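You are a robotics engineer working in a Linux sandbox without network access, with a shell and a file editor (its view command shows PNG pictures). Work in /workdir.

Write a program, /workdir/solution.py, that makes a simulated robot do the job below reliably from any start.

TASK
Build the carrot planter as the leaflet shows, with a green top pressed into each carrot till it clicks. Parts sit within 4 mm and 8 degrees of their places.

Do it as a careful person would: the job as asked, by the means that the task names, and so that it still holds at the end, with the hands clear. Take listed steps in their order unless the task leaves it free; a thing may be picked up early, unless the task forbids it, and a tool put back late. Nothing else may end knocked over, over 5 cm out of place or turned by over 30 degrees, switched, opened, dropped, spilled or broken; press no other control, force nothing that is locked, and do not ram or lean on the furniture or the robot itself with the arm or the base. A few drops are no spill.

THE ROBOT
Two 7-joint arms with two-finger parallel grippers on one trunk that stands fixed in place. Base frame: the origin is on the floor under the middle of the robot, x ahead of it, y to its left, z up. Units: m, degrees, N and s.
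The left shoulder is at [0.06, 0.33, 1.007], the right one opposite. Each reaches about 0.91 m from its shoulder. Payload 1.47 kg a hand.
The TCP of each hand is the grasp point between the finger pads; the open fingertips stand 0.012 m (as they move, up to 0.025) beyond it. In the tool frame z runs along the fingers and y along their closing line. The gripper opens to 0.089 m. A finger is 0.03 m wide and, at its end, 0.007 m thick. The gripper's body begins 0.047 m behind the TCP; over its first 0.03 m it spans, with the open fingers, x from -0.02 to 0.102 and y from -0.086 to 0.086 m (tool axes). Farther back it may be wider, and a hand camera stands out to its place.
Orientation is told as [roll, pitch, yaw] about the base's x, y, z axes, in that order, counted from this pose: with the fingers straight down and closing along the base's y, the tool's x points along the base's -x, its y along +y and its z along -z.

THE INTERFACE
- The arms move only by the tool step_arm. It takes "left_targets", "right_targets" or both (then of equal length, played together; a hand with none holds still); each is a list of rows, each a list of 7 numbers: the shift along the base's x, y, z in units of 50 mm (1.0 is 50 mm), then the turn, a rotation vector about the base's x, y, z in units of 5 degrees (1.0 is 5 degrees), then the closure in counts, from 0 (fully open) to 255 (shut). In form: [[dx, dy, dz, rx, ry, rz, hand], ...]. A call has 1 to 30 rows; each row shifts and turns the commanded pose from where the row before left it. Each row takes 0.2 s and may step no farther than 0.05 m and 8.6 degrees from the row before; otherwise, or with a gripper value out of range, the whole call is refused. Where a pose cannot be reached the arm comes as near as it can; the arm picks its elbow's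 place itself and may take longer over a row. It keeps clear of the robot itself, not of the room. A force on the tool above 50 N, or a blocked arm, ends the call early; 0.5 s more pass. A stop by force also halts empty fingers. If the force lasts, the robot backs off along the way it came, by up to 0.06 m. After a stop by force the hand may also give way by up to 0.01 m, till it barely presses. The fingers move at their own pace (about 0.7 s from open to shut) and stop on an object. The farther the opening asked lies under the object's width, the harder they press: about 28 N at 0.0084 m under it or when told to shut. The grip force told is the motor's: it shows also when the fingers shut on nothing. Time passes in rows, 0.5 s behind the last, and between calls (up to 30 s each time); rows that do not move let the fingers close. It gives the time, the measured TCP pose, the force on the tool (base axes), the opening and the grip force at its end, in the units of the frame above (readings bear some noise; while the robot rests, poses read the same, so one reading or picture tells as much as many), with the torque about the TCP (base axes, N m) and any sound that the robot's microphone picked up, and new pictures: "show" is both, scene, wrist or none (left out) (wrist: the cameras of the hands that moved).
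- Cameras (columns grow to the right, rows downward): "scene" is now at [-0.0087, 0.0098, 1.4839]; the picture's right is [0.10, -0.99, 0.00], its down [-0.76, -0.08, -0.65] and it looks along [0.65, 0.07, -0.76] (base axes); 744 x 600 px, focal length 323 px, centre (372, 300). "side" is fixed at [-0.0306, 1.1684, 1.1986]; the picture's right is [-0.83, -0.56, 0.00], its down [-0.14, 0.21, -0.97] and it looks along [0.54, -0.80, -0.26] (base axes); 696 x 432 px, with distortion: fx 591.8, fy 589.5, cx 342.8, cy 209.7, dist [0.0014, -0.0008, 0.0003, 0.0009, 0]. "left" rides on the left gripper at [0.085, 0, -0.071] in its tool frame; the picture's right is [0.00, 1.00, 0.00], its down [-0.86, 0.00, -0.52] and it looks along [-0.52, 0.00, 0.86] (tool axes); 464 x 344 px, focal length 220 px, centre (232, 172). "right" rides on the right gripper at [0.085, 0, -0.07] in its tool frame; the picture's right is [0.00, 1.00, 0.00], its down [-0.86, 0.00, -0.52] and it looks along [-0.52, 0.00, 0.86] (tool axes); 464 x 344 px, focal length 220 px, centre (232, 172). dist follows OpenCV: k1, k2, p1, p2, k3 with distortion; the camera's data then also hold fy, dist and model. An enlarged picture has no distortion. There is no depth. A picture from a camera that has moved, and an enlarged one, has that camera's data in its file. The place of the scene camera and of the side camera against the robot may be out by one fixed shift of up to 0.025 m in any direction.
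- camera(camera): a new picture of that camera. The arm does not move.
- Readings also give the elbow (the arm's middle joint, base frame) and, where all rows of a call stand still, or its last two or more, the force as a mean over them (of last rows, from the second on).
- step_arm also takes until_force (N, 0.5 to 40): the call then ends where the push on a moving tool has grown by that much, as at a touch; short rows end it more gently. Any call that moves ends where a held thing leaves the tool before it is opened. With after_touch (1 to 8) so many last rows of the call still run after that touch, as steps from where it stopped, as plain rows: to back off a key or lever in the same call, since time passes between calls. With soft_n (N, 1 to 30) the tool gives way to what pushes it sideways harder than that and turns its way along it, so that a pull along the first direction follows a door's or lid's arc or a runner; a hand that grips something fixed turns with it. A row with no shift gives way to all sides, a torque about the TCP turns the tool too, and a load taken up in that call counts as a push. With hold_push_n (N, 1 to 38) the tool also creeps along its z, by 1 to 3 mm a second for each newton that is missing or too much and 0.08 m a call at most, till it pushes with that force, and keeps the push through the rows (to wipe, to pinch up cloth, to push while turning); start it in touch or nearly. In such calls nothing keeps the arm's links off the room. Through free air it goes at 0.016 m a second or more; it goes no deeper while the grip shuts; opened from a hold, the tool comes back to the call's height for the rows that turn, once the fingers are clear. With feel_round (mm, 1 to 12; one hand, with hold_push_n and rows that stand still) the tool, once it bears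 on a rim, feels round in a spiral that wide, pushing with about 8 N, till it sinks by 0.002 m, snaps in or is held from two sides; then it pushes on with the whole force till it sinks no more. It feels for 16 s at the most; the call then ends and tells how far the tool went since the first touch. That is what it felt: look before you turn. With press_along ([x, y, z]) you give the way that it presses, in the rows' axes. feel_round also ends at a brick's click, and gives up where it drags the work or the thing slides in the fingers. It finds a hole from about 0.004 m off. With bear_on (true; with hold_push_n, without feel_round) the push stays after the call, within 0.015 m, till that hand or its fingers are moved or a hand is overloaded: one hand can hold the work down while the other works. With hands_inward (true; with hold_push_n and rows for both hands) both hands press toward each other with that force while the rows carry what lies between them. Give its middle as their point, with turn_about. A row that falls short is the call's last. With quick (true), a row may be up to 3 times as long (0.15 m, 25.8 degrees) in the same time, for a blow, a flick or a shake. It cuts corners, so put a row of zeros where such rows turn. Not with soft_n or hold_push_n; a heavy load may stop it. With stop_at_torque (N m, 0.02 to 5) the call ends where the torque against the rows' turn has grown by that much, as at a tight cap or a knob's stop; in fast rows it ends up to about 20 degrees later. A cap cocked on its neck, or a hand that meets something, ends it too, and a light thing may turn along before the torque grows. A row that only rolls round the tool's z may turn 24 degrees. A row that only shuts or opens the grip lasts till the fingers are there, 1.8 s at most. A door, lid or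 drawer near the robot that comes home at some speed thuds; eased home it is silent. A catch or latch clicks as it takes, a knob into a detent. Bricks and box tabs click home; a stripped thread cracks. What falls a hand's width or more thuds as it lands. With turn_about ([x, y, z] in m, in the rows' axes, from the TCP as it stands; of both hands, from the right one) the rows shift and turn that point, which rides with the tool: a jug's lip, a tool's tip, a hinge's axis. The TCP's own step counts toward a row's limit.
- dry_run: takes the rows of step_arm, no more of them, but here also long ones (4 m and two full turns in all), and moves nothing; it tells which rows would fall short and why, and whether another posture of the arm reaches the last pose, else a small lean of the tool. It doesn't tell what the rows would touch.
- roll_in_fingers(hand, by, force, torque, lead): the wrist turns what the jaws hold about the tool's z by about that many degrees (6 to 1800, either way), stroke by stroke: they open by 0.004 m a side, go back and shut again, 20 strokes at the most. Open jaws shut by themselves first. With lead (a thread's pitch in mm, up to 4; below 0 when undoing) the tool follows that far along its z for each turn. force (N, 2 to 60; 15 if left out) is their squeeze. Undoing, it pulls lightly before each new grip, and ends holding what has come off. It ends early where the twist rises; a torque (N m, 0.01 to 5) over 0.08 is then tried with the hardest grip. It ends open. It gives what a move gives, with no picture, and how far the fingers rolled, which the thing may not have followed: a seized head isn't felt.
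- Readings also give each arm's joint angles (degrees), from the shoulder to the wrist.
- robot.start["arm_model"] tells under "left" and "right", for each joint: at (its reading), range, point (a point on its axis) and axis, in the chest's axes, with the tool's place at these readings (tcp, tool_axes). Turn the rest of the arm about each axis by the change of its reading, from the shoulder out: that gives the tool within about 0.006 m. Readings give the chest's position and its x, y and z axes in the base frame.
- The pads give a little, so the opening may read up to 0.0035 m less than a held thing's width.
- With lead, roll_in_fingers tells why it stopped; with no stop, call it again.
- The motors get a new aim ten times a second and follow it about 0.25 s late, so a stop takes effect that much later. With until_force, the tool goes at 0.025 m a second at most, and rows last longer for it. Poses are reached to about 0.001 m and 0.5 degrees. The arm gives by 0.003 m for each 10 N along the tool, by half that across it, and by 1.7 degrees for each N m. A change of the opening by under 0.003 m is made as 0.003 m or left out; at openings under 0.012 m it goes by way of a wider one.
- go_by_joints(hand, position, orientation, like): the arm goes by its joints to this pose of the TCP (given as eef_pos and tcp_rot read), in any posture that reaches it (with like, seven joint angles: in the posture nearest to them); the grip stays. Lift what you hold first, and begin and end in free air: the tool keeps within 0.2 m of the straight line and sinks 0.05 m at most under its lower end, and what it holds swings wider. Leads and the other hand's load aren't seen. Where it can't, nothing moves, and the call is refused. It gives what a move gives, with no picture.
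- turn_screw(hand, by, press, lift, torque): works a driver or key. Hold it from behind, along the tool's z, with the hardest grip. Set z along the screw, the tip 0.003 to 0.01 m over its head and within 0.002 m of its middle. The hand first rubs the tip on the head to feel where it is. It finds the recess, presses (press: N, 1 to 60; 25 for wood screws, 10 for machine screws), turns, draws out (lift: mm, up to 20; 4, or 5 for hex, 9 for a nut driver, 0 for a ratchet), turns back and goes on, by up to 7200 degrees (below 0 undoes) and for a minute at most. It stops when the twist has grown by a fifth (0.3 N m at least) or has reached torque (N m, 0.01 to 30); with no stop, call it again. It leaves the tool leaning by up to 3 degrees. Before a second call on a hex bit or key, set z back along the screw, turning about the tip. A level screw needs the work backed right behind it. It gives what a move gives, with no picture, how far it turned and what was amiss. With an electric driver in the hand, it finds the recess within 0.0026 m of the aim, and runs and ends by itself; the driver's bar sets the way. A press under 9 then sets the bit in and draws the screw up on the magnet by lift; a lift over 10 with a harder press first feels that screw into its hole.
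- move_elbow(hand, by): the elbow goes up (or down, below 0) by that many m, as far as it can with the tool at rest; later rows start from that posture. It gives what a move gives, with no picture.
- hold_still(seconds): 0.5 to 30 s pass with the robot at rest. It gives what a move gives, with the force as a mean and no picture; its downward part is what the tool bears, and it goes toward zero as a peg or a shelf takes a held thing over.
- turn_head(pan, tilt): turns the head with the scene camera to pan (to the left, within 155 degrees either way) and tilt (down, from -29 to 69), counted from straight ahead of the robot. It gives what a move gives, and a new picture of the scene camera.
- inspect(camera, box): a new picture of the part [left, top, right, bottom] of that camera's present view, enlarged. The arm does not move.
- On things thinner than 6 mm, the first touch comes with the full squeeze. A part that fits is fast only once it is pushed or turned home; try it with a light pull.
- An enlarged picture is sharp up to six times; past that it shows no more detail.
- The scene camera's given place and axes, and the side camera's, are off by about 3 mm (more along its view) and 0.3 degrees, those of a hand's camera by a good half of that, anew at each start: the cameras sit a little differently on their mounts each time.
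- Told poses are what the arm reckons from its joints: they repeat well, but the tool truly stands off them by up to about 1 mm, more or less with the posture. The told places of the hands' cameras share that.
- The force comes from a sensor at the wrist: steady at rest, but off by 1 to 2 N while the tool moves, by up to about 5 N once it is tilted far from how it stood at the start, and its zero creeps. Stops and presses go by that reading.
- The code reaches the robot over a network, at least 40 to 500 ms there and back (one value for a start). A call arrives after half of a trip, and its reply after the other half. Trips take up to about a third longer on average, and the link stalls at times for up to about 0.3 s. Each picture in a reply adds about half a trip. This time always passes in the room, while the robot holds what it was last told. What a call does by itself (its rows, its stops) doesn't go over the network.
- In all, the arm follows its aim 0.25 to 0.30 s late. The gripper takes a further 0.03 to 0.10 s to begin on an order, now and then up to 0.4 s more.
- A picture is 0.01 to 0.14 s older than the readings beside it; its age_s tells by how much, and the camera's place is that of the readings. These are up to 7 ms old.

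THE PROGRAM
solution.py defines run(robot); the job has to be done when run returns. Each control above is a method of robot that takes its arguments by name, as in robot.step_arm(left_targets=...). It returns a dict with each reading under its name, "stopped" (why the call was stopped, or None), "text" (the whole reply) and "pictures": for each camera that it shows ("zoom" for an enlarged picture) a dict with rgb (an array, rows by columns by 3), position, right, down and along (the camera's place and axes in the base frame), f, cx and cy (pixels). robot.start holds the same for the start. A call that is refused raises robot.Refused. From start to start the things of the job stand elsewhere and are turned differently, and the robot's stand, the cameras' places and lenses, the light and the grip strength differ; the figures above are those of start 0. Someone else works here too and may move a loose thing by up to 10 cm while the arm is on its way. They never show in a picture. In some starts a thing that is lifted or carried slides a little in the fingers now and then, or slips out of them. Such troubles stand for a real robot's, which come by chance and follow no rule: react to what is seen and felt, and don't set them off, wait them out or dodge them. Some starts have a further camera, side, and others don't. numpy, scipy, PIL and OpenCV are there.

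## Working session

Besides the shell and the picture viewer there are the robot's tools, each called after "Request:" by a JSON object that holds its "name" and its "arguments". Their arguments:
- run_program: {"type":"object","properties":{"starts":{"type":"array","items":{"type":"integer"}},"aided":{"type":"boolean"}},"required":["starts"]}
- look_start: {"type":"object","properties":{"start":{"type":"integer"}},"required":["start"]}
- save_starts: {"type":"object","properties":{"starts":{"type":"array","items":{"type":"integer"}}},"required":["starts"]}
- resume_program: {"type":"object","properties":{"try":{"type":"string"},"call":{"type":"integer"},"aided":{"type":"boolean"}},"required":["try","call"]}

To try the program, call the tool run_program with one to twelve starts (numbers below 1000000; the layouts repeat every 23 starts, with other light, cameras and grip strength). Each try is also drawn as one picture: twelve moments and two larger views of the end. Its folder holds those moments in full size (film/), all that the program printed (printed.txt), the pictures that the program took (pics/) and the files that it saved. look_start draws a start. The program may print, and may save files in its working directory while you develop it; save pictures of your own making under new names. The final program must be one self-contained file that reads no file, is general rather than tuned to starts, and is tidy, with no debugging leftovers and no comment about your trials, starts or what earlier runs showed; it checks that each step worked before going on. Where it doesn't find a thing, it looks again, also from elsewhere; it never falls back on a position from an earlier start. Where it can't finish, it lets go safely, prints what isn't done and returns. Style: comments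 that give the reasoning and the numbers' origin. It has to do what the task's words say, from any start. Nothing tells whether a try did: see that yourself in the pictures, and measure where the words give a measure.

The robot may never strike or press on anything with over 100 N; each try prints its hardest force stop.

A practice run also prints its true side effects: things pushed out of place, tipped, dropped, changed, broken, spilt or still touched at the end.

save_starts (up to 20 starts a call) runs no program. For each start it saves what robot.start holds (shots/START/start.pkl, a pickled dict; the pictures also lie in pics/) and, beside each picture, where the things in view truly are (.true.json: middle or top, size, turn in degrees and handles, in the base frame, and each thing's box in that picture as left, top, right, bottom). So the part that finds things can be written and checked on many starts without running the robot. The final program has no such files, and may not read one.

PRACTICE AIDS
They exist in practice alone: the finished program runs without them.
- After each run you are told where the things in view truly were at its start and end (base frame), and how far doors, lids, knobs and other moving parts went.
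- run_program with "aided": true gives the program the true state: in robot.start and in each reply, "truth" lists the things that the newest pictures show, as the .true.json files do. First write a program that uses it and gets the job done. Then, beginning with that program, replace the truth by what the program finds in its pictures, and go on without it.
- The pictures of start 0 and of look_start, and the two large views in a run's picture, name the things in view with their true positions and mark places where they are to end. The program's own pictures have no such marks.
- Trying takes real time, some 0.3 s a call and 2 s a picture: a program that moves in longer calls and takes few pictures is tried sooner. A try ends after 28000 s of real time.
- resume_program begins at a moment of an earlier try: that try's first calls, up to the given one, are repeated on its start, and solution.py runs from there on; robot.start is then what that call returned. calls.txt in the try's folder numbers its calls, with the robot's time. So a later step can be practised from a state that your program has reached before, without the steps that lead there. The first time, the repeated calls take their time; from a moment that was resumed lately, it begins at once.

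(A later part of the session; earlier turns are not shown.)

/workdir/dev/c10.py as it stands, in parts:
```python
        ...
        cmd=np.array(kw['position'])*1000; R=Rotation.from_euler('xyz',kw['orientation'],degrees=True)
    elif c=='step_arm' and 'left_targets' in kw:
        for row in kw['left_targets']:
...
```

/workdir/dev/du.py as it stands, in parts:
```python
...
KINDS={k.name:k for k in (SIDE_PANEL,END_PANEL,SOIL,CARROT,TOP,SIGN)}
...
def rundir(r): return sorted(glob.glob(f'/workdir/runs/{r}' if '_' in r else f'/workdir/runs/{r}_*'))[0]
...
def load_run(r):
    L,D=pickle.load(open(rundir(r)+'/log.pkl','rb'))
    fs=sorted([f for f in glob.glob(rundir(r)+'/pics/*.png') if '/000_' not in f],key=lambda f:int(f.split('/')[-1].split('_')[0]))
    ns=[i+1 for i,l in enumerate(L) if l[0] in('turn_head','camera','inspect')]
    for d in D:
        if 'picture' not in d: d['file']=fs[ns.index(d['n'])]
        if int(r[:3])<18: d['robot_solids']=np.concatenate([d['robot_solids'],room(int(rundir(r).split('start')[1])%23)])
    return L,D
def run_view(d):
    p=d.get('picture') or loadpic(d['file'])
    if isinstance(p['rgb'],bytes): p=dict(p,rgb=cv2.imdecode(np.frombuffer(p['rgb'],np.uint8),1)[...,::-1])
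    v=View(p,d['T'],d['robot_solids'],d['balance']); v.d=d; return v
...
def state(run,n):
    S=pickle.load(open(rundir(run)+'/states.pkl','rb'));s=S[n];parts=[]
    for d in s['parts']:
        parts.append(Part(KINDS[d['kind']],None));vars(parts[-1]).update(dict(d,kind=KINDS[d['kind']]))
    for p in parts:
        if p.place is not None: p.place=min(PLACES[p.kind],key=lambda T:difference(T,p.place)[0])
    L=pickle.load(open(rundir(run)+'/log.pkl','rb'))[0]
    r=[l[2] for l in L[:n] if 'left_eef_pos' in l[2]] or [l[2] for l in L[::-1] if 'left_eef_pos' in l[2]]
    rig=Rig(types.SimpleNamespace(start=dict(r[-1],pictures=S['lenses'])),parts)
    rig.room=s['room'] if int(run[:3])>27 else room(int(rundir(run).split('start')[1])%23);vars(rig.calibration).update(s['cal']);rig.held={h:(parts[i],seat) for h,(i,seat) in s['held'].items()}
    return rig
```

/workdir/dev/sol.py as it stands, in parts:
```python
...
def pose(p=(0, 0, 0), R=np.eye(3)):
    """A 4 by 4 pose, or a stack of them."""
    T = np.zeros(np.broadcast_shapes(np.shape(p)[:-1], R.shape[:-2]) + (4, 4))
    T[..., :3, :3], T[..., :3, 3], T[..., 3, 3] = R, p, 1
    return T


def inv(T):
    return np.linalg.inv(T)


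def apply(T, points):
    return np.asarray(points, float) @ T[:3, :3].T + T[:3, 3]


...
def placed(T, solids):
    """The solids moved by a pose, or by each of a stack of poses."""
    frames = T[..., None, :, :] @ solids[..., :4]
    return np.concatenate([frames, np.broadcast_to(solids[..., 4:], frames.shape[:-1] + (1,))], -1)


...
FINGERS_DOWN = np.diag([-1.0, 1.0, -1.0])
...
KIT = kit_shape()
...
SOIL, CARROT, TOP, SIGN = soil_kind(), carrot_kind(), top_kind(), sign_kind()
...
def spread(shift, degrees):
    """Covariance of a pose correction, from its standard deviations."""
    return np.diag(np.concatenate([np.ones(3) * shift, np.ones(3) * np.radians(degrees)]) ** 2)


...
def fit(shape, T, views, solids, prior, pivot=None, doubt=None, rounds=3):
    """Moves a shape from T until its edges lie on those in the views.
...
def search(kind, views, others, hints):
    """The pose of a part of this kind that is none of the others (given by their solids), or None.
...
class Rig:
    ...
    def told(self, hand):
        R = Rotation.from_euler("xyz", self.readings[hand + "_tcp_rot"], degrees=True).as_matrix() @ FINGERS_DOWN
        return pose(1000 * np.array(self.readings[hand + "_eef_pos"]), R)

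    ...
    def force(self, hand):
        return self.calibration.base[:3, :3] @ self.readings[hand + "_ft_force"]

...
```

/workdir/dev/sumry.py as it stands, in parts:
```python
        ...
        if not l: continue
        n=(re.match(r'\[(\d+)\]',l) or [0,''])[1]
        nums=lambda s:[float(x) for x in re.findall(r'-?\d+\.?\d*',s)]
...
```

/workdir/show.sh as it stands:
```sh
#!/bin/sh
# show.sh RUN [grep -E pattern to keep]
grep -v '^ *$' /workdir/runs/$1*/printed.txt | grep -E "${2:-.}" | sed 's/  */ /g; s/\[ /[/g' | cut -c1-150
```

```bash
cd /workdir && python dev/sumry.py 029; ./show.sh 029_start52 "." | tail -75 | head -60 | cut -c1-170
```

```text
029_start47: | 33 side l6 10>10 c5 | 66 side l6 10>10 c3 | 99 end l6 40>40 c16 | 129 end l6 1>0 c13 | 159 soil l58 20>20 c5 (192 miss) (198 miss) (204 miss) (210 miss) (217 miss) (224 miss) (231 miss) (238 miss) (244 miss) (251 miss) (258 miss) (265 miss) (272 miss) (278 miss) {Setback: the soil board doesn't go in} | 315 soil l58 10>10 c6 | 343 carrot l29 7>80 c10 | 371 carrot r29 50>40 c10 | 405 carrot l29 64>80 c14 | 434*carrot l26 36>5 c11 | 453 carrot l29 6>80 c11 | 481*carrot l29 41>5 c14 | 501 carrot l29 6>80 c11 | 535*top r60 3>3 c11 | 555 top r32 3>90 c10 Pl F15 | 605*sign r10 61>30 c16 | 625 top r32 9>70 c14 Pr F16 | 679 top r32 24>60 c14 Pl F15 | 734*top r33 3>3 c8 (742 grip [30.7, 33.0, -3.0, -0.1, 0.7]) (753 off [7.0, 179.6]) | 753 top r32 3>90 c11 Pr F15 | 807*top r3 3>3 c16 | 826 top r32 3>90 c12 Pl F16 | 876 sign l72 9>80 c14 {The planter is built.} {calls 908 real in calls 1303 cpu 131}
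029_start49: | 33 side l6 1>0 c4 | 64 side l6 1>0 c2 {REFUSED 77 the side panel has left the fingers} {Setback: the side panel has left the fingers} | 107 side l54 5>90 c41 | 142 end l6 1>0 c15 | 179 end l6 0>0 c15 | 212 soil l58 0>0 c4 | 243 carrot l29 0>0 c4 | 273 carrot l29 19>70 c10 | 304 carrot l29 49>40 c11 | 337 carrot l29 20>90 c16 | 374 carrot l29 37>90 c18 | 412 top r32 3>90 c12 Pl F17 | 465*top r60 3>3 c12 (487 off [1.0, 179.8]) | 487 top l32 3>90 c11 Pl F16 (543 seen top 3v 65/89 s0.87 mv[1.3 -0.2 -2.6]) | 543*top r60 2>20 c15 (566 off [0.4, 179.9]) | 566 top l32 3>90 c11 Pl F17 | 617*top r60 10>10 c15 | 639 top l32 3>90 c12 Pl F17 | 691*sign r10 70>20 c15 {REFUSED 706 the sign has left the fingers} {Setback: the sign has left the fingers} | 735*top r60 3>3 c10 | 751 top l32 3>90 c11 (761 grip [0.0, 32.0, 0.5, 0.6, 1.1]) {Setback: the jaws haven't closed well on the top} {[791] stock top [-181. -200. 6.] [-173. -283. 6.]} | 791 top l32 7>100 c17 Pl F15 | 845 sign r72 9>80 c18 {The planter is built.} {calls 889 real in calls 1040 cpu 134}
029_start52: | 37 side l6 1>0 c4 | 69 side l6 2>0 c2 | 100 end r6 10>10 c15 | 129 end l6 1>0 c13 | 158 soil l58 0>0 c3 | 189 carrot l29 8>80 c10 | 220 carrot r29 56>30 c12 {Setback: the right arm finds no free way} | 249 carrot l29 13>80 c12 | 277 carrot r29 23>70 c12 | 312 carrot r29 37>50 c16 {Setback: the right arm finds no free way} | 344 carrot r29 56>30 c17 {Setback: the right arm finds no free way} | 373 carrot r29 46>40 c17 {Setback: the right arm finds no free way} | 398 carrot r29 56>30 c16 {Setback: the right arm finds no free way} | 429 carrot r29 66>20 c20 {Setback: the right arm finds no free way} | 461 carrot r29 56>30 c22 {Setback: the right arm finds no free way} {Traceback (most recent call last):} {File "solution.py",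 line 2207, in run} {else: _run(robot)} {~~~~^^^^^^^} {File "solution.py", line 2107, in run} {build(rig)} {~~~~~^^^^^} {File "solution.py", line 2065, in build} {take_stock(rig, min(setbacks / 3, 1))} {~~~~~~~~~~^^^^^^^^^^^^^^^^^^^^^^^^^^^} {File "solution.py", line 2223, in take_stock} {if STOCKS[0] > 7: raise RuntimeError("limit")} {^^^^^^^^^^^^^^^^^^^^^^^^^^^} {RuntimeError: limit} {calls 462 real in calls 476 cpu 110}
029_start53: | 34 side l6 1>0 c4 | 66 side l6 2>0 c2 | 100 end l6 10>10 c14 | 130 end l6 1>0 c13 (149 hand 3v s0.70 [0.7 0.6 -5. ][-0. -0.6 0. ]) | 161 soil l58 0>0 c3 {REFUSED 173 the soil board has left the fingers} {Setback: the soil board has left the fingers} {[200] stock top [-147. -291. 6.] [-161. -225. 6.]} | 200 soil l58 0>0 c9 (211 grip [58.0, 58.0, -1.4, 0.7, 4.4]) | 235 carrot l29 55>20 c8 | 265 carrot l29 46>40 c9 | 296 carrot l29 45>40 c11 | 321 carrot l29 25>90 c17 | 358*carrot l26 19>5 c10 (369 grip [27.6, 26.0, -0.1, -0.1, 0.6]) | 378 carrot l29 5>80 c10 | 409 top r32 3>90 c11 Pr F15 | 459 top r32 7>100 c12 {REFUSED 473 the top has left the fingers} {Setback: the top has left the fingers} | 501 top r32 7>90 c13 Pr F17 | 555*sign r10 50>40 c16 | 577*top r3 3>3 c14 (595 off [0.8, 179.8]) | 595 top r32 3>90 c12 Pl F17 | 649*top r3 3>3 c15 {STOP 657 step_arm stopped in row 1 (right hand): the force on the tool passed its limit at 50 N (the readings are from after the s} (666 off [0.7, 179.8]) | 666 top l32 3>90 c11 Pl F17 {Setback: no top is seen that can be taken} {Setback: no top is seen that can be taken} {Setback: no top is seen that can be taken} {Setback: no top is seen that can be taken} {Setback: no top is seen that can be taken} {Traceback (most recent call last):} {File "solution.py", line 2207, in run} {else: _run(robot)} {~~~~^^^^^^^}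 {File "solution.py", line 2107, in run} {build(rig)} {~~~~~^^^^^} {File "solution.py", line 2065, in build} {take_stock(rig, min(setbacks / 3, 1))} {~~~~~~~~~~^^^^^^^^^^^^^^^^^^^^^^^^^^^} {File "solution.py", line 2223, in take_stock} {if STOCKS[0] > 7: raise RuntimeError("limit")} {^^^^^^^^^^^^^^^^^^^^^^^^^^^} {RuntimeError: limit} {calls 824 real in calls 997 cpu 195}
029_start54: | 38 side r6 1>0 c2 | 67 side l6 2>0 c4 | 100 end l6 1>0 c12 | 130 end r6 20>20 c17 (160 seen end 2v 7/45 s0.63 mv[0.1 0.2 0.2]) | 160 soil r58 0>0 c4 (186 miss) (192 miss) | 206 carrot l29 13>80 c11 | 234 carrot l29 59>30 c9 | 267 carrot l29 63>90 c13 (299 seen carrot 3v 35/60 s0.63 mv[1.8 0.1 0.5]) | 299 carrot l29 39>90 c14 {REFUSED 311 the carrot has left the fingers} {Setback: the carrot has left the fingers} | 341 carrot l29 15>80 c21 | 371*carrot l26 18>5 c10 | 392 carrot r29 36>50 c11 | 423 top r32 3>90 c12 Pr F18 | 475 top r32 7>100 c16 Pl F18 | 532 top r32 19>80 c16 Pl F17 | 591 top r32 13>80 c17 (602 grip [7.3, 32.0, -1.2, 1.0, 1.6]) {Setback: the jaws haven't closed well on the top} {[634] stock top [5. -255. 6.] [35. -242. 6.]} | 634*top r60 3>3 c10 | 653 top r32 3>90 c10 Pr F15 | 701*sign r10 50>40 c17 {REFUSED 717 the sign has left the fingers} {Setback: the sign has left the fingers} {[754] stock sign False False} | 754*top r60 3>3 c11 (772 off [0.4, 179.9]) | 772 top r32 3>90 c16 Pr F17 {Setback: no sign is seen that can be taken} | 849 sign r72 2>90 c18 (871 hand 3v s0.78 [14.4 -0.2 -2.3][0.1 -6.9 0.1]) {The planter is built.} {calls 892 real in calls 1038 cpu 132}
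029_start56: | 34 side l6 1>0 c4 (56 hand 3v s0.92 [0.1 0.2 -5.5][0.1 -0.1 -0.1]) | 69 side l6 2>0 c2 | 101 end l6 1>0 c13 | 136 end l6 1>0 c14 | 167 soil l58 0>0 c4 (190 hand 3v s0.94 [0.1 -1.4 -4.9][-0.6 0.2 0. ]) | 202 carrot l29 12>80 c10 | 234 carrot l29 48>40 c10 | 267 carrot l29 61>30 c10 | 297 carrot l29 46>40 c11 | 329 carrot l29 36>70 c16 | 367 top r32 3>90 c14 Pr F18 | 416*top r14 7>7 c13 (438 off [0.2, 180.0]) | 438 top l32 3>90 c11 Pl F18 | 491*top r60 10>11 c15 (512 off [0.6, 180.0]) | 512 top l32 3>90 c11 Pl F15 | 562*top r60 9>20 c17 | 582 top l32 3>90 c10 Pl F15 | 634*sign r10 61>30 c16 | 655*top r3 3>3 c13 (663 short [0.5, 0.3, -2.5]) | 672 top l32 3>90 c11 Pl F15 | 723 sign r72 10>80 c14 (750 miss) {The planter is built.} {calls 771 real in calls 1082 cpu 96}
029_start70: | 37 side l6 10>10 c5 | 69 side l6 10>10 c3 | 102 end r6 30>30 c19 | 137 end l6 1>0 c13 | 167 soil l58 20>20 c5 | 201 carrot l29 23>80 c10 | 233 carrot r29 46>40 c10 | 268 carrot l29 66>80 c15 | 298*carrot l26 25>5 c11 | 318 carrot l29 6>80 c11 | 347*carrot l29 51>5 c14 | 367 carrot l29 6>80 c10 | 400*top r60 3>3 c12 | 422 top r32 3>90 c10 Pl F17 | 473*sign r10 61>30 c15 | 493 top r32 11>70 c15 Pr F17 | 545 top r32 32>50 c16 Pl F16 | 599*top r33 3>3 c8 (607 grip [30.7, 33.0, -3.9, -0.3, 1.4]) (618 off [7.7, 179.6]) | 618 top r32 3>90 c11 Pr F17 | 673*top r3 3>3 c15 | 691 top r32 3>90 c12 (712 hand 3v s0.66 [-1.1 -0.4 -1.3][-1. 2. -4.7]) Pl F15 | 743 sign r72 1>90 c15 {The planter is built.} {calls 784 real in calls 1143 cpu 117}
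029_start71: | 34 side l6 1>0 c4 (65 seen side 3v 0/91 s0.91 mv[1.5 -0.1 0.4]) | 65 side l6 2>0 c2 {REFUSED 77 the side panel has left the fingers} {Setback: the side panel has left the fingers} | 105 side l6 1>0 c5 {REFUSED 115 the side panel has left the fingers} {Setback: the side panel has left the fingers} | 143 side l6 0>0 c7 | 174 end l6 20>20 c16 (207 seen end 2v -0/43 s0.89 mv[-0.1 0.6 0.1]) | 207 end l6 1>0 c13 | 238 soil l58 0>0 c4 (266 miss) (272 miss) (278 miss) (284 miss) (290 miss) (296 miss) (303 miss) (310 miss) (316 miss) (323 miss) (330 miss) (337 miss) (344 miss) (350 miss) (356 miss) {Setback: the soil board doesn't go in} {[399] stock soil board [-202. 1. 25.] [-203. 0. 16.]} | 399 soil l58 0>0 c7 | 428 carrot l29 19>80 c9 | 458 carrot l29 66>20 c10 | 493 carrot l29 50>50 c10 | 522 carrot l29 22>70 c12 | 553 carrot l29 38>50 c13 | 584*top r60 3>3 c10 | 603 top l32 3>90 c10 Pl F16 | 654*top r60 3>3 c11 | 670 top l32 3>90 c12 Pl F18 | 721*top r60 10>10 c18 (748 off [0.8, 179.7]) | 748 top l32 3>90 c11 Pl F16 | 801*top r14 57>57 c19 {REFUSED 821 the top has left the fingers} {Setback: the top has left the fingers} | 853 top l32 7>100 c14 Pl F15 | 902*sign r10 70>20 c15 (909 seen sign 2v 35/59 s0.82 mv[2.8 0. -0.6]) | 924*top r14 31>43 c18 | 941 top l32 13>80 c13 Pl F15 | 995 sign l72 3>90 c15 (1004 seen sign 2v 30/89 s0.94 mv[0. 0.3 4.1]) {The planter is built.} {calls 1040 real in calls 1271 cpu 145}
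 [138] lifted 6.0
 [147] in hand 3v 1 end panel [0.4 143.7 110.8] tilt 0.3 share 0.80 moved [0.6 -0.5 -0.1] [-0. -0.2 0. ] err [-0.34 0.14 0.24] 0
 [151] in hand 3v 1 end panel [-0.1 143.3 85.3] tilt 0.4 share 0.83 moved [-0.1 -0.1 0.6] [-0. -0.2 -0. ] err [0.14 -0.32 -0.25] 0
 [152] ENTER True [0. 0.] 0.0 -4.58 -0.5
 [154] down 25.92 25.71 [0.3 -0. 0.2]
 [158] seen 2v 9/44 end panel [-0.2 143.2 16.2] tilt 0.4 share 0.76 moved [-0.2 0.2 0.2] [-0.2 0.4 -0.2] err [0.36 -0.27 -0.34] 0
158 soil board [-202. -0. 16.] l w58 d8.0 o0 tilt 0>0 az90 slide 0 cost 3.2 247.2
 [164] seen 2v 70/97 soil board [-202.2 -0. 12. ] tilt 0.3 share 0.99 moved [-0. 0. -0.3] [0.1 -0.2 0. ] err [0.09 -0.01 -0.58] 0
 [167] short by [-0.6 0.2 -0.1] [-0.2 0.1 0.2] [0. 0. 0.]
 [168] gripped 58.0 58 [-0.3 0.6 1.5]
 [169] lifted 58.0
 [177] in hand 3v 1 soil board [0.1 19.9 110. ] tilt 0.2 share 0.92 moved [-0.1 0.1 0.3] [-0.1 0.2 0.2] err [0.49 0.26 -0.57] 0
 [181] in hand 3v 1 soil board [0.4 20.1 85.3] tilt 0.2 share 0.88 moved [0. 0.1 0. ] [0. 0. -0.1] err [-0.32 -0.47 -0.25] 0
 [182] ENTER True [0. 0.] 0.0 -4.58 0.3
 [184] down 0.72 0.0 [0.3 -0.2 0.7]
 [189] seen 3v 31/116 soil board [-0. 20. 70.1] tilt 0.7 share 0.93 moved [-0. 0. 0.1] [0. 0.7 -0.1] err [0.26 -0.62 -0.52] 0
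189 carrot [-3. 517. 4.] l w29 d10.0 o-8 tilt 8>80 az-15 slide 0 cost 10.2 287.7
 [198] seen 2v 73/74 carrot [31.7 480.6 0.9] tilt 85.5 share 0.96 moved [-0.6 -0.4 0.5] [0.1 0.1 0.1] err [-0.98 -0.3 0.31] 85
 [201] short by [0.3 -0.2 0.2] [-0.1 0.2 0.3] [0. 0. 0.]
 [202] gripped 28.3 29 [-0.3 0.1 0.5]
 [203] lifted 28.3
 [209] in hand 2v 1 carrot [-0.1 -22.7 105.7] tilt 0.5 share 0.85 moved [0.3 -0.1 -0.3] [-0.4 0.1 -0.2] err [0.55 0.31 0.14] 1
 [212] in hand 2v 1 carrot [0. -22.2 80.6] tilt 0.2 share 0.79 moved [-0.4 -0.5 -0.4] [-0.1 0.2 -0. ] err [-0.45 -0.42 0.06] 0
 [213] ENTER True [0. 0.] 0.0 -5.37 -0.0
 [215] down 0.43 0.0 [0.5 -0.1 0.5]
 [220] seen 3v 40/53 carrot [1. -21.8 8.2] tilt 0.6 share 0.91 moved [1. 0.2 0.2] [0. -0.6 -0. ] err [0.84 -0.2 -0.34] 0
220 carrot [-193. 375. 13.] r w29 d5.0 o0 tilt 56>30 az105 slide 0 cost 11.5 341.4
Setback: the right arm finds no free way
249 carrot [-163. 178. 13.] l w29 d5.0 o-8 tilt 13>80 az-15 slide 0 cost 11.9 382.0
 [253] seen 2v 71/72 carrot [-143.5 132.8 8.9] tilt 85.7 share 0.94 moved [-0.1 0.4 -0.4] [0.2 0.1 0.1] err [-0.16 -0.15 0.02] 85
 [256] short by [-0.2 -0.4 -0.2] [-0. 0.5 0.5] [0. 0. 0.]
 [257] gripped 28.3 29 [-0.3 0.5 0.6]
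 [258] lifted 28.3
 [265] in hand 2v 1 carrot [0.4 18.8 105.9] tilt 0.9 share 0.90 moved [0.5 -0.8 -0.2] [-1. -0.1 -0.6] err [-0.37 0.02 0.38] 1
 [268] in hand 2v 1 carrot [-0.9 20.4 80.9] tilt 0.3 share 0.81 moved [-0.2 -0. 0. ] [0. 0. -0.1] err [-0.46 -0.38 0.34] 0
 [270] ENTER True [0. 0.] 0.0 -3.88 -0.2
 [272] down 0.73 0.0 [0.4 0.1 0.7]
 [277] seen 3v 39/54 carrot [0.7 19.9 8.2] tilt 0.3 share 0.89 moved [0.7 -0.1 0.2] [0.1 -0.2 -0.1] err [-0.15 0.26 -0.35] 0
277 carrot [-213. 177. 13.] r w29 d10.0 o8 tilt 23>70 az45 slide 0 cost 11.7 431.6
 [285] seen 1v 42/42 carrot [-177.9 142. 9.4] tilt 85.8 share 1.00 moved [-0.2 0.2 0.1] [0. 0.1 0. ] err [-0.44 -0.32 0.41] 85
 [288] short by [0.2 0. -0.1] [-0. 0.8 1.1] [0. 0. 0.]
 [289] gripped 28.3 29 [-0.2 0.7 1.4]
 [290] lifted 28.3
 [299] in hand 3v 1 carrot [1.8 -66.3 104.6] tilt 1.5 share 0.87 moved [1.3 -1.6 -1.5] [-0.8 -1. 1.2] err [0.35 -0.36 0.11] 2
 [303] in hand 3v 1 carrot [-0.3 -64.4 81.3] tilt 0.3 share 0.90 moved [-0.5 0.3 -0.1] [0.1 0.2 -0.2] err [0.3 -0.65 -0.26] 0
 [305] ENTER True [0. 0.] 0.0 -4.81 -0.3
 [307] down 0.18 0.0 [0.3 1.4 1.8]
 [312] seen 3v 33/50 carrot [0.9 -64.1 8.1] tilt 0.6 share 0.87 moved [0.9 -0.1 0.1] [0.1 -0.6 0. ] err [0.84 -0.25 -0.42] 0
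312 carrot [-193. 375. 13.] r w29 d5.0 o-0 tilt 37>50 az-30 slide 2 cost 16.5 486.5
Setback: the right arm finds no free way
344 carrot [-193. 375. 13.] r w29 d5.0 o0 tilt 56>30 az90 slide 0 cost 17.3 530.7
Setback: the right arm finds no free way
373 carrot [-193. 375. 13.] r w29 d5.0 o0 tilt 46>40 az90 slide 2 cost 16.9 574.3
Setback: the right arm finds no free way
398 carrot [-193. 375. 13.] r w29 d5.0 o0 tilt 56>30 az90 slide 0 cost 15.5 608.9
Setback: the right arm finds no free way
429 carrot [-193. 375. 13.] r w29 d5.0 o-8 tilt 66>20 az90 slide 0 cost 20.5 656.1
Setback: the right arm finds no free way
461 carrot [-193. 375. 12.] r w29 d5.0 o0 tilt 56>30 az75 slide 0 cost 22.1 704.6
Setback: the right arm finds no free way
```

```bash
cd /workdir && ./show.sh 029_start47 "." | awk '/159 soil/,/343 carrot/' | cut -c1-150 | grep -v "^ \[2[2-7]"; ./show.sh 029_start47 "seen.*panel" | cut -c1-150; cd dev; python calls.py 029_start47 184 200 | cut -c1-220
```

```text
159 soil board [-202. -0. 16.] l w58 d8.0 o0 tilt 20>20 az-90 slide 0 cost 5.0 307.3
 [166] seen 2v 78/99 soil board [-202.2 -0. 12.1] tilt 0.2 share 0.99 moved [-0.1 0. -0. ] [-0.1 -0.1 -0. ] err [-1.18 -0.5 -0.76] 0
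 [169] short by [-0.4 0.1 -0.1] [0.8 0.2 -0.5] [0. 0. 0.]
 [170] gripped 58.0 58 [0.8 0.2 -0.1]
 [171] lifted 58.0
 [179] in hand 3v 1 soil board [0.4 19.1 117.5] tilt 179.8 share 0.90 moved [-0.1 -1.2 -0.1] [-0. 0.1 0.1] err [-0.04 -0.44 -1.29] 0
 [183] in hand 3v 1 soil board [0.4 19.6 93.1] tilt 179.7 share 0.90 moved [-0.1 -0.1 0.2] [-0. 0. -0.] err [-0.08 0.14 -0.77] 0
 [185] ENTER True [0. 0.] 0.0 -3.94 1.7
 [190] in hand 3v 1 soil board [-0.2 19.9 92.5] tilt 178.9 share 0.89 moved [0.4 -0.1 0.1] [1.1 -0. 0.1] err [-0.64 -0.47 -1.3 ] 1
 [192] ENTER False [0. 0.] 0.4 -0.17 1.3
 [197] in hand 3v 1 soil board [-0.2 20.1 92.8] tilt 179.8 share 0.88 moved [0.1 0.2 -0.7] [0. 0. -0.1] err [-0.64 -0.39 -1.02] 0
 [198] ENTER False [-0. 0.] -0.4 -1.48 1.7
 [203] in hand 3v 1 soil board [1.1 19.9 93.9] tilt 179.9 share 0.88 moved [-0.8 -0.2 0.4] [-0.3 -0. -0. ] err [-0.37 0.44 -0.94] 0
 [204] ENTER False [1.2 0. ] 0.0 -1.29 1.5
 [209] in hand 3v 1 soil board [-1. 20. 92.9] tilt 179.8 share 0.89 moved [0.3 0.3 -0.2] [-0. 0.1 0.1] err [-0.4 0.48 -0.93] 0
 [210] ENTER False [-1.2 0. ] 0.4 -1.82 0.2
 [215] in hand 3v 1 soil board [0.5 21. 93.9] tilt 179.3 share 0.89 moved [-0.1 -0.3 0.1] [0.6 -0. -0. ] err [0.01 -0.44 -0.93] 1
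 [217] ENTER False [0.6 1. ] -0.4 -3.77 -0.1
Setback: the soil board doesn't go in
315 soil board [-202. 0. 16.] l w58 d8.0 o0 tilt 10>10 az-90 slide 0 cost 6.3 525.7
 [319] seen 2v 82/99 soil board [-202.6 0.3 20.1] tilt 179.8 share 1.00 moved [-0.1 -0. 0.1] [0. 0.2 0. ] err [-0.53 -0.15 -0.65] 0
 [322] short by [-0.1 -0.2 0.9] [0.5 -0. 0.2] [0. 0. 0.]
 [323] gripped 58.0 58 [-0.1 0.2 0.9]
 [324] lifted 58.0
 [331] in hand 3v 1 soil board [0.2 20.3 110.2] tilt 0.3 share 0.93 moved [0.6 0.2 -0. ] [0. 0.2 -0. ] err [-0.16 -0.23 -0.47] 0
 [335] in hand 3v 1 soil board [0.1 20. 84.8] tilt 0.1 share 0.88 moved [-0.3 -0.1 0.5] [-0.1 -0. 0. ] err [-0.28 -0.56 -0.87] 1
 [336] ENTER True [0. 0.] 0.0 -3.76 0.1
 [338] down 0.64 0.0 [0.2 0.4 -0. ]
 [343] seen 3v 38/120 soil board [-0. 19.6 70.1] tilt 0.6 share 0.89 moved [-0. -0.4 0.1] [-0. 0.6 -0. ] err [-0.31 0.1 -0.57] 0
343 carrot [-182. 395. 13.] l w29 d10.0 o-8 tilt 7>80 az15 slide 0 cost 9.6 579.7
 [40] seen 2v 37/45 side panel [-91.3 -0. 0.5] tilt 1.0 share 0.98 moved [-0.1 0.1 0.1] [-0.1 -0.1 -0.1] err [0.16 -0.28 -0.29] 0
 [66] seen 3v 34/88 side panel [26.8 19.9 16.6] tilt 1.2 share 0.86 moved [0.8 -0.1 0.6] [-0.2 -1.2 -0.3] err [-0.15 0.05 -0.22] 0
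 [73] seen 2v 38/42 side panel [-136.3 0. 0.3] tilt 2.0 share 0.98 moved [0.1 0.2 -0.3] [-0.1 0.1 -0.1] err [0.7 -0.18 -0.51] 0
 [99] seen 3v 59/89 side panel [-24.7 19.9 16.5] tilt 1.1 share 0.85 moved [1.3 -0.1 0.5] [-0.2 -1. -0.1] err [0.34 0.01 -0.36] 0
 [107] seen 2v 41/45 end panel [-129.8 330.2 0. ] tilt 0.2 share 0.97 moved [0.1 0.3 -0.2] [0.2 0.1 0.1] err [-0.43 0.12 -0.78] 0
 [129] seen 2v 7/12 end panel [0. -102.7 16.2] tilt 1.1 share 0.92 moved [0. 0.3 0.2] [1.1 -0. 0.3] err [-0.98 0.33 -0.62] 0
 [134] seen 2v 46/49 end panel [-129.8 250.2 0.2] tilt 0.4 share 0.99 moved [-0.4 0.1 -0.5] [-0.2 0.8 0.3] err [0.06 0.08 -0.6 ] 0
 [159] seen 2v 9/44 end panel [-0.2 143.2 16.2] tilt 0.4 share 0.73 moved [-0.2 0.2 0.2] [-0. 0.4 -0.3] err [-0.89 -0.28 -0.64] 0
184 step l t349.5 at [ 0.1 25.2 101. ] n1 ask [-0. -0. -1.] [ 0.5 1. -0. ] got [ 0. 0.3 -0.5] [0.8 1. 0.3] F[ 0.6 -0. -0.7] o58.0
185 step l t352.9 at [-0.4 25.2 94.6] n12 ask [-0. -0. -7.] [0. 0. 0.] got [-0.5 0. -6.4] [ 0.3 0. -0.1] until=2.5 F[ 0.9 -0.7 1. ] o58.0
186 step l t354.3 at [ -0.6 25.1 100. ] n2 ask [0. 0. 6.9] [ 0. 0. -0.] got [-0.2 -0.1 5.4] [-0.3 -0. 0.1] F[ 0.3 -0.1 -0.7] o58.0
187 step l t355.4 at [ -0.9 25.3 100.9] n1 ask [0. 0.1 0.8] [-0.5 -1. 0.4] got [-0.3 0.1 0.9] [-0.6 -0.9 0.4] until=4 F[ 0.6 -0.2 -0.8] o58.0
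191 step l t358.5 at [ -0.4 25.6 101.4] n1 ask [-0. -0. -1.] [-1. -0.5 0. ] got [0.4 0.4 0.5] [-1. -0.6 0. ] F[ 0.4 -0. -0.5] o58.0
192 step l t361.0 at [-0.3 25.2 98.1] n13 ask [-0. -0. -7.6] [0. 0. 0.] got [ 0.2 -0.4 -3.3] [-0. 0.1 0.1] until=2.5 F[0.2 0.3 0.8] o58.0 STOP
193 step l t362.2 at [ -0.1 25.5 101.1] n1 ask [0. 0. 3.2] [0. 0. 0.] got [0.1 0.3 3. ] [ 0. -0.1 -0.1] F[ 0.6 0.3 -0.7] o58.0
194 step l t363.3 at [ -0.9 25.4 101.8] n1 ask [-0.3 0.2 -0. ] [-0.1 0.5 -0.9] got [-0.7 -0.2 0.7] [-0. 0.6 -0.9] until=4 F[ 0.5 0.2 -0.4] o58.0
198 step l t368.4 at [ 0. 25.3 97.5] n13 ask [-0. -0. -7.3] [ 0. 0. -0.] got [ 0.9 -0. -4.3] [-0.2 0.1 -0. ] until=2.5 F[0.3 0.3 1.3] o58.0 STOP
199 step l t369.6 at [ -0.2 25.3 101.5] n1 ask [0. 0. 4.5] [ 0. -0. -0.] got [-0.2 0. 4. ] [ 0.3 -0.1 0. ] F[ 0.1 -0.5 -0.7] o58.0
200 step l t370.6 at [ 1.1 25.3 102.5] n1 ask [ 1.1 -0.2 0. ] [-0. -0. 0.5] got [ 1.3 -0. 1. ] [0. 0. 0.5] until=4 F[ 0.3 -0.1 -0.8] o58.0
```

```bash
cd /workdir && for d in runs/02[1-9]_*; do awk -v d=$d '/^[0-9]+ soil/{m=$0; sub(/.*\] /,"",m); sub(/slide.*/,"",m); f=1} /in hand.*soil/{t=$0; sub(/.*tilt /,"",t); sub(/ .*/,"",t)} /ENTER/&&f{print d, m, t, $3, $(NF-1), $NF; f=0}' $d/printed.txt; done; cd dev; python - <<'E'
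from du import *
L,D=load_run('029_start47')
th=L[182][2]['truth']; th=th['things'] if isinstance(th,dict) else th
for t in th:
    if 'soil' in t['name'] or 'planter' in t['name'] or 'base' in t['name']: print(t)
E
```

```text
runs/023_start5 l w58 d8.0 o0 tilt 0>0 az-90  179.8 False -1.28 -0.0
runs/023_start9 r w58 d8.0 o0 tilt 10>10 az90  179.7 True -3.46 0.1
runs/025_start0 l w58 d8.0 o0 tilt 1>0 az-90  179.7 False 0.33 1.4
runs/025_start1 l w58 d8.0 o0 tilt 20>20 az-90  0.2 False -0.97 1.4
runs/025_start4 l w58 d8.0 o0 tilt 0>0 az-90  179.7 True -4.13 -0.5
runs/026_start26 l w58 d8.0 o0 tilt 0>0 az-90  179.8 True -4.81 0.2
runs/026_start29 l w58 d8.0 o0 tilt 0>0 az-90  179.5 False 0.54 0.3
runs/026_start30 l w58 d8.0 o0 tilt 0>0 az-90  179.7 True -3.52 0.4
runs/026_start31 r w58 d8.0 o0 tilt 0>0 az-90  179.6 True -4.9 -0.2
runs/026_start33 l w58 d8.0 o0 tilt 0>0 az-90  179.7 True -4.32 -0.3
runs/026_start35 r w58 d8.0 o0 tilt 0>0 az-90  179.6 True -4.69 -0.1
runs/027_start23 l w58 d8.0 o0 tilt 0>0 az61  179.8 True -4.17 -0.2
runs/027_start24 l w58 d8.0 o0 tilt 20>20 az-90  179.9 True -3.97 -0.2
runs/027_start25 l w58 d8.0 o0 tilt 0>0 az61  179.7 True -4.9 -0.1
runs/027_start27 l w58 d8.0 o0 tilt 0>0 az-90  180.0 True -4.08 0.3
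runs/027_start28 l w58 d8.0 o0 tilt 0>0 az-90  0.4 True -4.92 -0.1
runs/027_start32 r w58 d8.0 o0 tilt 20>20 az90  179.8 True -4.62 0.1
runs/027_start34 l w58 d8.0 o0 tilt 0>0 az-90  179.8 True -3.79 -0.2
runs/028_start47 l w58 d8.0 o0 tilt 20>20 az-90  179.8 True -5.38 -0.7
runs/028_start48 l w58 d8.0 o0 tilt 0>0 az61  179.9 False -0.73 0.4
runs/028_start48 l w58 d8.0 o0 tilt 10>10 az-90  0.3 True -4.8 0.1
runs/028_start55 r w58 d8.0 o0 tilt 20>20 az90  179.8 True -4.16 -0.1
runs/029_start47 l w58 d8.0 o0 tilt 20>20 az-90  179.7 True -3.94 1.7
runs/029_start47 l w58 d8.0 o0 tilt 10>10 az-90  0.1 True -3.76 0.1
runs/029_start49 l w58 d8.0 o0 tilt 0>0 az-90  179.7 True -4.77 -0.1
runs/029_start52 l w58 d8.0 o0 tilt 0>0 az90  0.2 True -4.58 0.3
runs/029_start53 l w58 d8.0 o0 tilt 0>0 az90  0.2 True -3.95 -0.1
runs/029_start54 r w58 d8.0 o0 tilt 0>0 az61  179.9 False -0.22 1.0
runs/029_start56 l w58 d8.0 o0 tilt 0>0 az-90  180.0 True -4.76 -0.3
runs/029_start70 l w58 d8.0 o0 tilt 20>20 az-90  179.7 True -3.85 -0.0
runs/029_start71 l w58 d8.0 o0 tilt 0>0 az-90  179.7 False 0.81 0.9
runs/029_start71 l w58 d8.0 o0 tilt 0>0 az-90  0.1 True -4.35 -0.2
{'name': 'soil board', 'centre': [0.685, 0.017, 0.837], 'size': [0.258, 0.058, 0.008], 'yaw': -89.0, 'tilt': 0, 'foot_top_z': [0.833, 0.842]}
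```

```bash
cd /workdir/dev && cat > c51.py <<'E'
from du import *
import re
for r in sys.argv[1:]:
    L,D=load_run(r); txt=open(rundir(r)+'/printed.txt').read().split('\n'); on=False; print(r)
    for l in txt:
        if re.match(r'\d+ ',l): on='soil' in l
        if on and 'ENTER' in l:
            n=int(re.search(r'\[(\d+)\]',l)[1]); ds=[d for d in D if d['n']<n][-3:]; nxt=[d for d in D if d['n']>n][0]
            hand='left' if 'left_targets' in L[n-1][1] else 'right'; B=ds[-1]['base']
            def tool(rd): return B@pose(1000*np.array(rd[hand+'_eef_pos']),Rotation.from_euler('xyz',rd[hand+'_tcp_rot'],degrees=True).as_matrix()@FINGERS_DOWN)
            V=[run_view(d) for d in ds]; T0=[T for k,T in ds[-1]['parts'] if k=='soil board'][0]
            solids=np.concatenate([KIT.solids]+[placed(T,KINDS[k].solids) for k,T in ds[-1]['parts'] if k!='soil board' and T is not None])
            T=fit(SOIL,T0,V,solids,spread(0.8,(0.5,0.5,0.5)))[0]
            yaw=lambda T:np.degrees(np.arctan(-T[0,1]/T[1,1]))
            seat=inv(ds[-1]['tools'][hand])@T; rd=L[n-1][2]; Tn=tool(rd)@seat
            prev=[x[2] for x in L[:n-1] if hand+'_moment' in x[2]][-1]
            F=np.subtract(rd[hand+'_ft_force'],prev[hand+'_ft_force']); M=np.subtract(rd[hand+'_moment'],prev[hand+'_moment'])
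            ys=[yaw(fit(SOIL,T,[v],solids,spread((0.8,0.8,0.1),(0.05,0.05,0.5)))[0]) for v in V]
            print(n,l.split()[2][0],(apply(Tn,SOIL.middle)-(0,20,86)).round(1),f"yaw {yaw(Tn):.2f} (prog {yaw(T0):.2f} refit {yaw(T):.2f})",np.round(ys,2),'F',F.round(1),'M',M.round(2))
E
python c51.py 029_start71 029_start47 029_start54
```

```text
029_start71
266 F [-0.3 -1.1  0.8] yaw 0.41 (prog -0.18 refit -0.29) [-0.27 -0.26 -0.36] F [-0.1 -0.2  0.9] M [ 0.03 -0.02  0.02]
272 F [-0.  -0.2  0.1] yaw 0.53 (prog 0.32 refit 0.43) [0.44 0.47 0.35] F [0.1 0.2 0.8] M [-0.02  0.03 -0.01]
278 F [ 0.3  0.4 -1.1] yaw -0.55 (prog -0.48 refit -0.55) [-0.53 -0.54 -0.64] F [ 0.1 -0.1  1.6] M [ 0.17 -0.05 -0.01]
284 F [ 1.7 -0.4  0.2] yaw -0.06 (prog -0.04 refit -0.06) [-0.06 -0.03 -0.15] F [-0.4 -0.3  1.1] M [ 0.16 -0.01  0.04]
290 F [-1.3  0.2 -0.8] yaw 0.39 (prog 0.45 refit 0.49) [0.51 0.46 0.3 ] F [-0.2 -0.1  0.7] M [ 0.11 -0.02  0.  ]
296 F [ 0.5  1.5 -1. ] yaw -0.37 (prog -0.32 refit -0.37) [-0.38 -0.28 -0.42] F [ 0.1 -0.3  1.4] M [0.13 0.04 0.  ]
303 F [-0.7 -2.   0.4] yaw 0.22 (prog 0.14 refit 0.23) [0.27 0.2  0.02] F [-0.2  0.3  1.3] M [-0.15 -0.04  0.  ]
310 F [0.7 0.6 0.4] yaw 0.58 (prog 0.22 refit 0.09) [0.1  0.14 0.04] F [-0.1  0.4  0.9] M [-0.14 -0.02  0.  ]
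316 F [ 0.6 -0.9 -0.2] yaw -0.24 (prog -0.50 refit -0.34) [-0.31 -0.36 -0.48] F [-0.1  0.   1.1] M [-0.13  0.01 -0.01]
323 F [ 1.3  0.6 -0.6] yaw 0.14 (prog 0.24 refit 0.23) [ 0.25  0.17 -0.01] F [-0.1  0.2  1.1] M [-0.06  0.02  0.  ]
330 F [-0.2  2.  -0.2] yaw 0.82 (prog 0.14 refit 0.13) [ 0.14  0.1  -0.07] F [0.2 0.  0.8] M [ 0.02 -0.01  0.01]
337 F [-2.5  1.3  0.6] yaw -0.32 (prog -0.18 refit -0.23) [-0.21 -0.23 -0.34] F [ 0.2 -0.4  1. ] M [ 0.13  0.03 -0.01]
344 F [-1.4 -1.2 -0.2] yaw -0.19 (prog -0.22 refit -0.18) [-0.16 -0.23 -0.37] F [ 0.  -0.1  0.7] M [-0.02 -0.02 -0.01]
350 F [ 0.5 -2.8 -0.8] yaw 0.10 (prog 0.31 refit 0.30) [0.32 0.28 0.16] F [ 0.  -0.2  1.5] M [-0.16  0.05 -0.01]
356 F [ 2.5 -1.3  0.4] yaw -0.36 (prog -0.40 refit -0.36) [-0.34 -0.36 -0.5 ] F [0.1 0.  0.7] M [ 0.02  0.03 -0.01]
421 T [-0.1  0.9 -4.3] yaw -0.16 (prog -0.10 refit -0.16) [-0.15 -0.15 -0.28] F [-0.1  0.3 -0.2] M [-0.04  0.    0.  ]
029_start47
185 T [-0.4  0.2 -3.9] yaw -0.01 (prog -0.22 refit -0.24) [-0.23 -0.23 -0.26] F [ 0.3 -0.7  1.7] M [ 0.17  0.02 -0.03]
192 F [ 0.5 -0.2 -0.2] yaw 0.71 (prog 0.53 refit 0.63) [0.62 0.7  0.49] F [-0.2  0.3  1.3] M [0.09 0.01 0.02]
198 F [ 0.7  0.  -1.5] yaw -0.40 (prog -0.27 refit -0.37) [-0.35 -0.38 -0.45] F [-0.2  0.1  1.7] M [-0.12  0.01  0.  ]
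204 F [ 1.2 -0.4 -1.3] yaw -0.01 (prog 0.14 refit 0.09) [0.11 0.1  0.03] F [-0.1  0.   1.5] M [-0.12  0.03 -0.06]
210 F [-1.   0.4 -1.8] yaw 0.72 (prog 0.53 refit 0.66) [0.66 0.68 0.65] F [ 0.4 -0.2  0.2] M [ 0.03  0.05 -0.02]
217 F [ 0.5  1.3 -3.8] yaw -0.53 (prog -0.10 refit -0.11) [-0.1  -0.12 -0.2 ] F [-0.4  0.5 -0.1] M [-0.03 -0.06  0.07]
224 F [-0.3 -0.6 -2.4] yaw -0.19 (prog -0.11 refit -0.16) [-0.14 -0.15 -0.24] F [ 0.3  0.3 -0.3] M [-0.05  0.02  0.03]
231 F [-0.9  0.7 -2. ] yaw 0.39 (prog 0.36 refit 0.39) [0.42 0.37 0.33] F [ 0.2 -0.5  0.4] M [0.1  0.02 0.  ]
238 F [ 0.7 -1.2 -1.1] yaw -0.06 (prog -0.22 refit -0.14) [-0.15 -0.11 -0.21] F [-0.2  0.2  0.9] M [-0.17 -0.01  0.  ]
244 F [ 2.3  0.4 -0. ] yaw -0.22 (prog -0.15 refit -0.22) [-0.19 -0.32 -0.27] F [0.1 0.1 1. ] M [-0.07  0.02 -0.01]
251 F [ 0.9  0.6 -0.5] yaw 0.40 (prog 0.41 refit 0.39) [0.39 0.46 0.29] F [0.2 0.1 0.8] M [-0.08  0.03 -0.04]
258 F [-1.8  0.4 -0.4] yaw -0.07 (prog -0.20 refit -0.15) [-0.14 -0.09 -0.25] F [-0.9  0.4  2. ] M [0.07 0.04 0.04]
265 F [-1.4 -1.7  0. ] yaw -0.07 (prog -0.16 refit -0.16) [-0.15 -0.14 -0.25] F [-0.1  0.1  1.1] M [-0.14 -0.01  0.03]
272 F [-0.1 -2.8 -0. ] yaw 0.37 (prog 0.45 refit 0.38) [0.38 0.41 0.28] F [-0.2  0.2  0.9] M [-0.14 -0.03  0.05]
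278 F [ 2.  -2.   0.1] yaw -0.24 (prog -0.11 refit -0.20) [-0.18 -0.24 -0.22] F [ 0.6 -0.1  1.3] M [-0.06  0.12 -0.04]
336 T [-0.3 -0.  -3.8] yaw 0.10 (prog 0.00 refit 0.00) [ 0.02 -0.   -0.03] F [-0.1  0.   0.1] M [ 0.   -0.02  0.  ]
029_start54
186 F [ 0.3  0.6 -0.2] yaw -0.39 (prog 0.27 refit 0.31) [0.31 0.36 0.16] F [-0.3 -0.3  1. ] M [ 0.13 -0.08 -0.01]
192 F [-0.1  0.5 -0.1] yaw 0.44 (prog 0.60 refit 0.54) [0.53 0.67 0.49] F [0.1 0.2 1.2] M [ 0.11 -0.03 -0.01]
199 T [ 0.  -0.6 -4.2] yaw -0.19 (prog -0.15 refit -0.19) [-0.19 -0.1  -0.24] F [-0.2  0.2  0. ] M [-0.02 -0.03  0.01]
```

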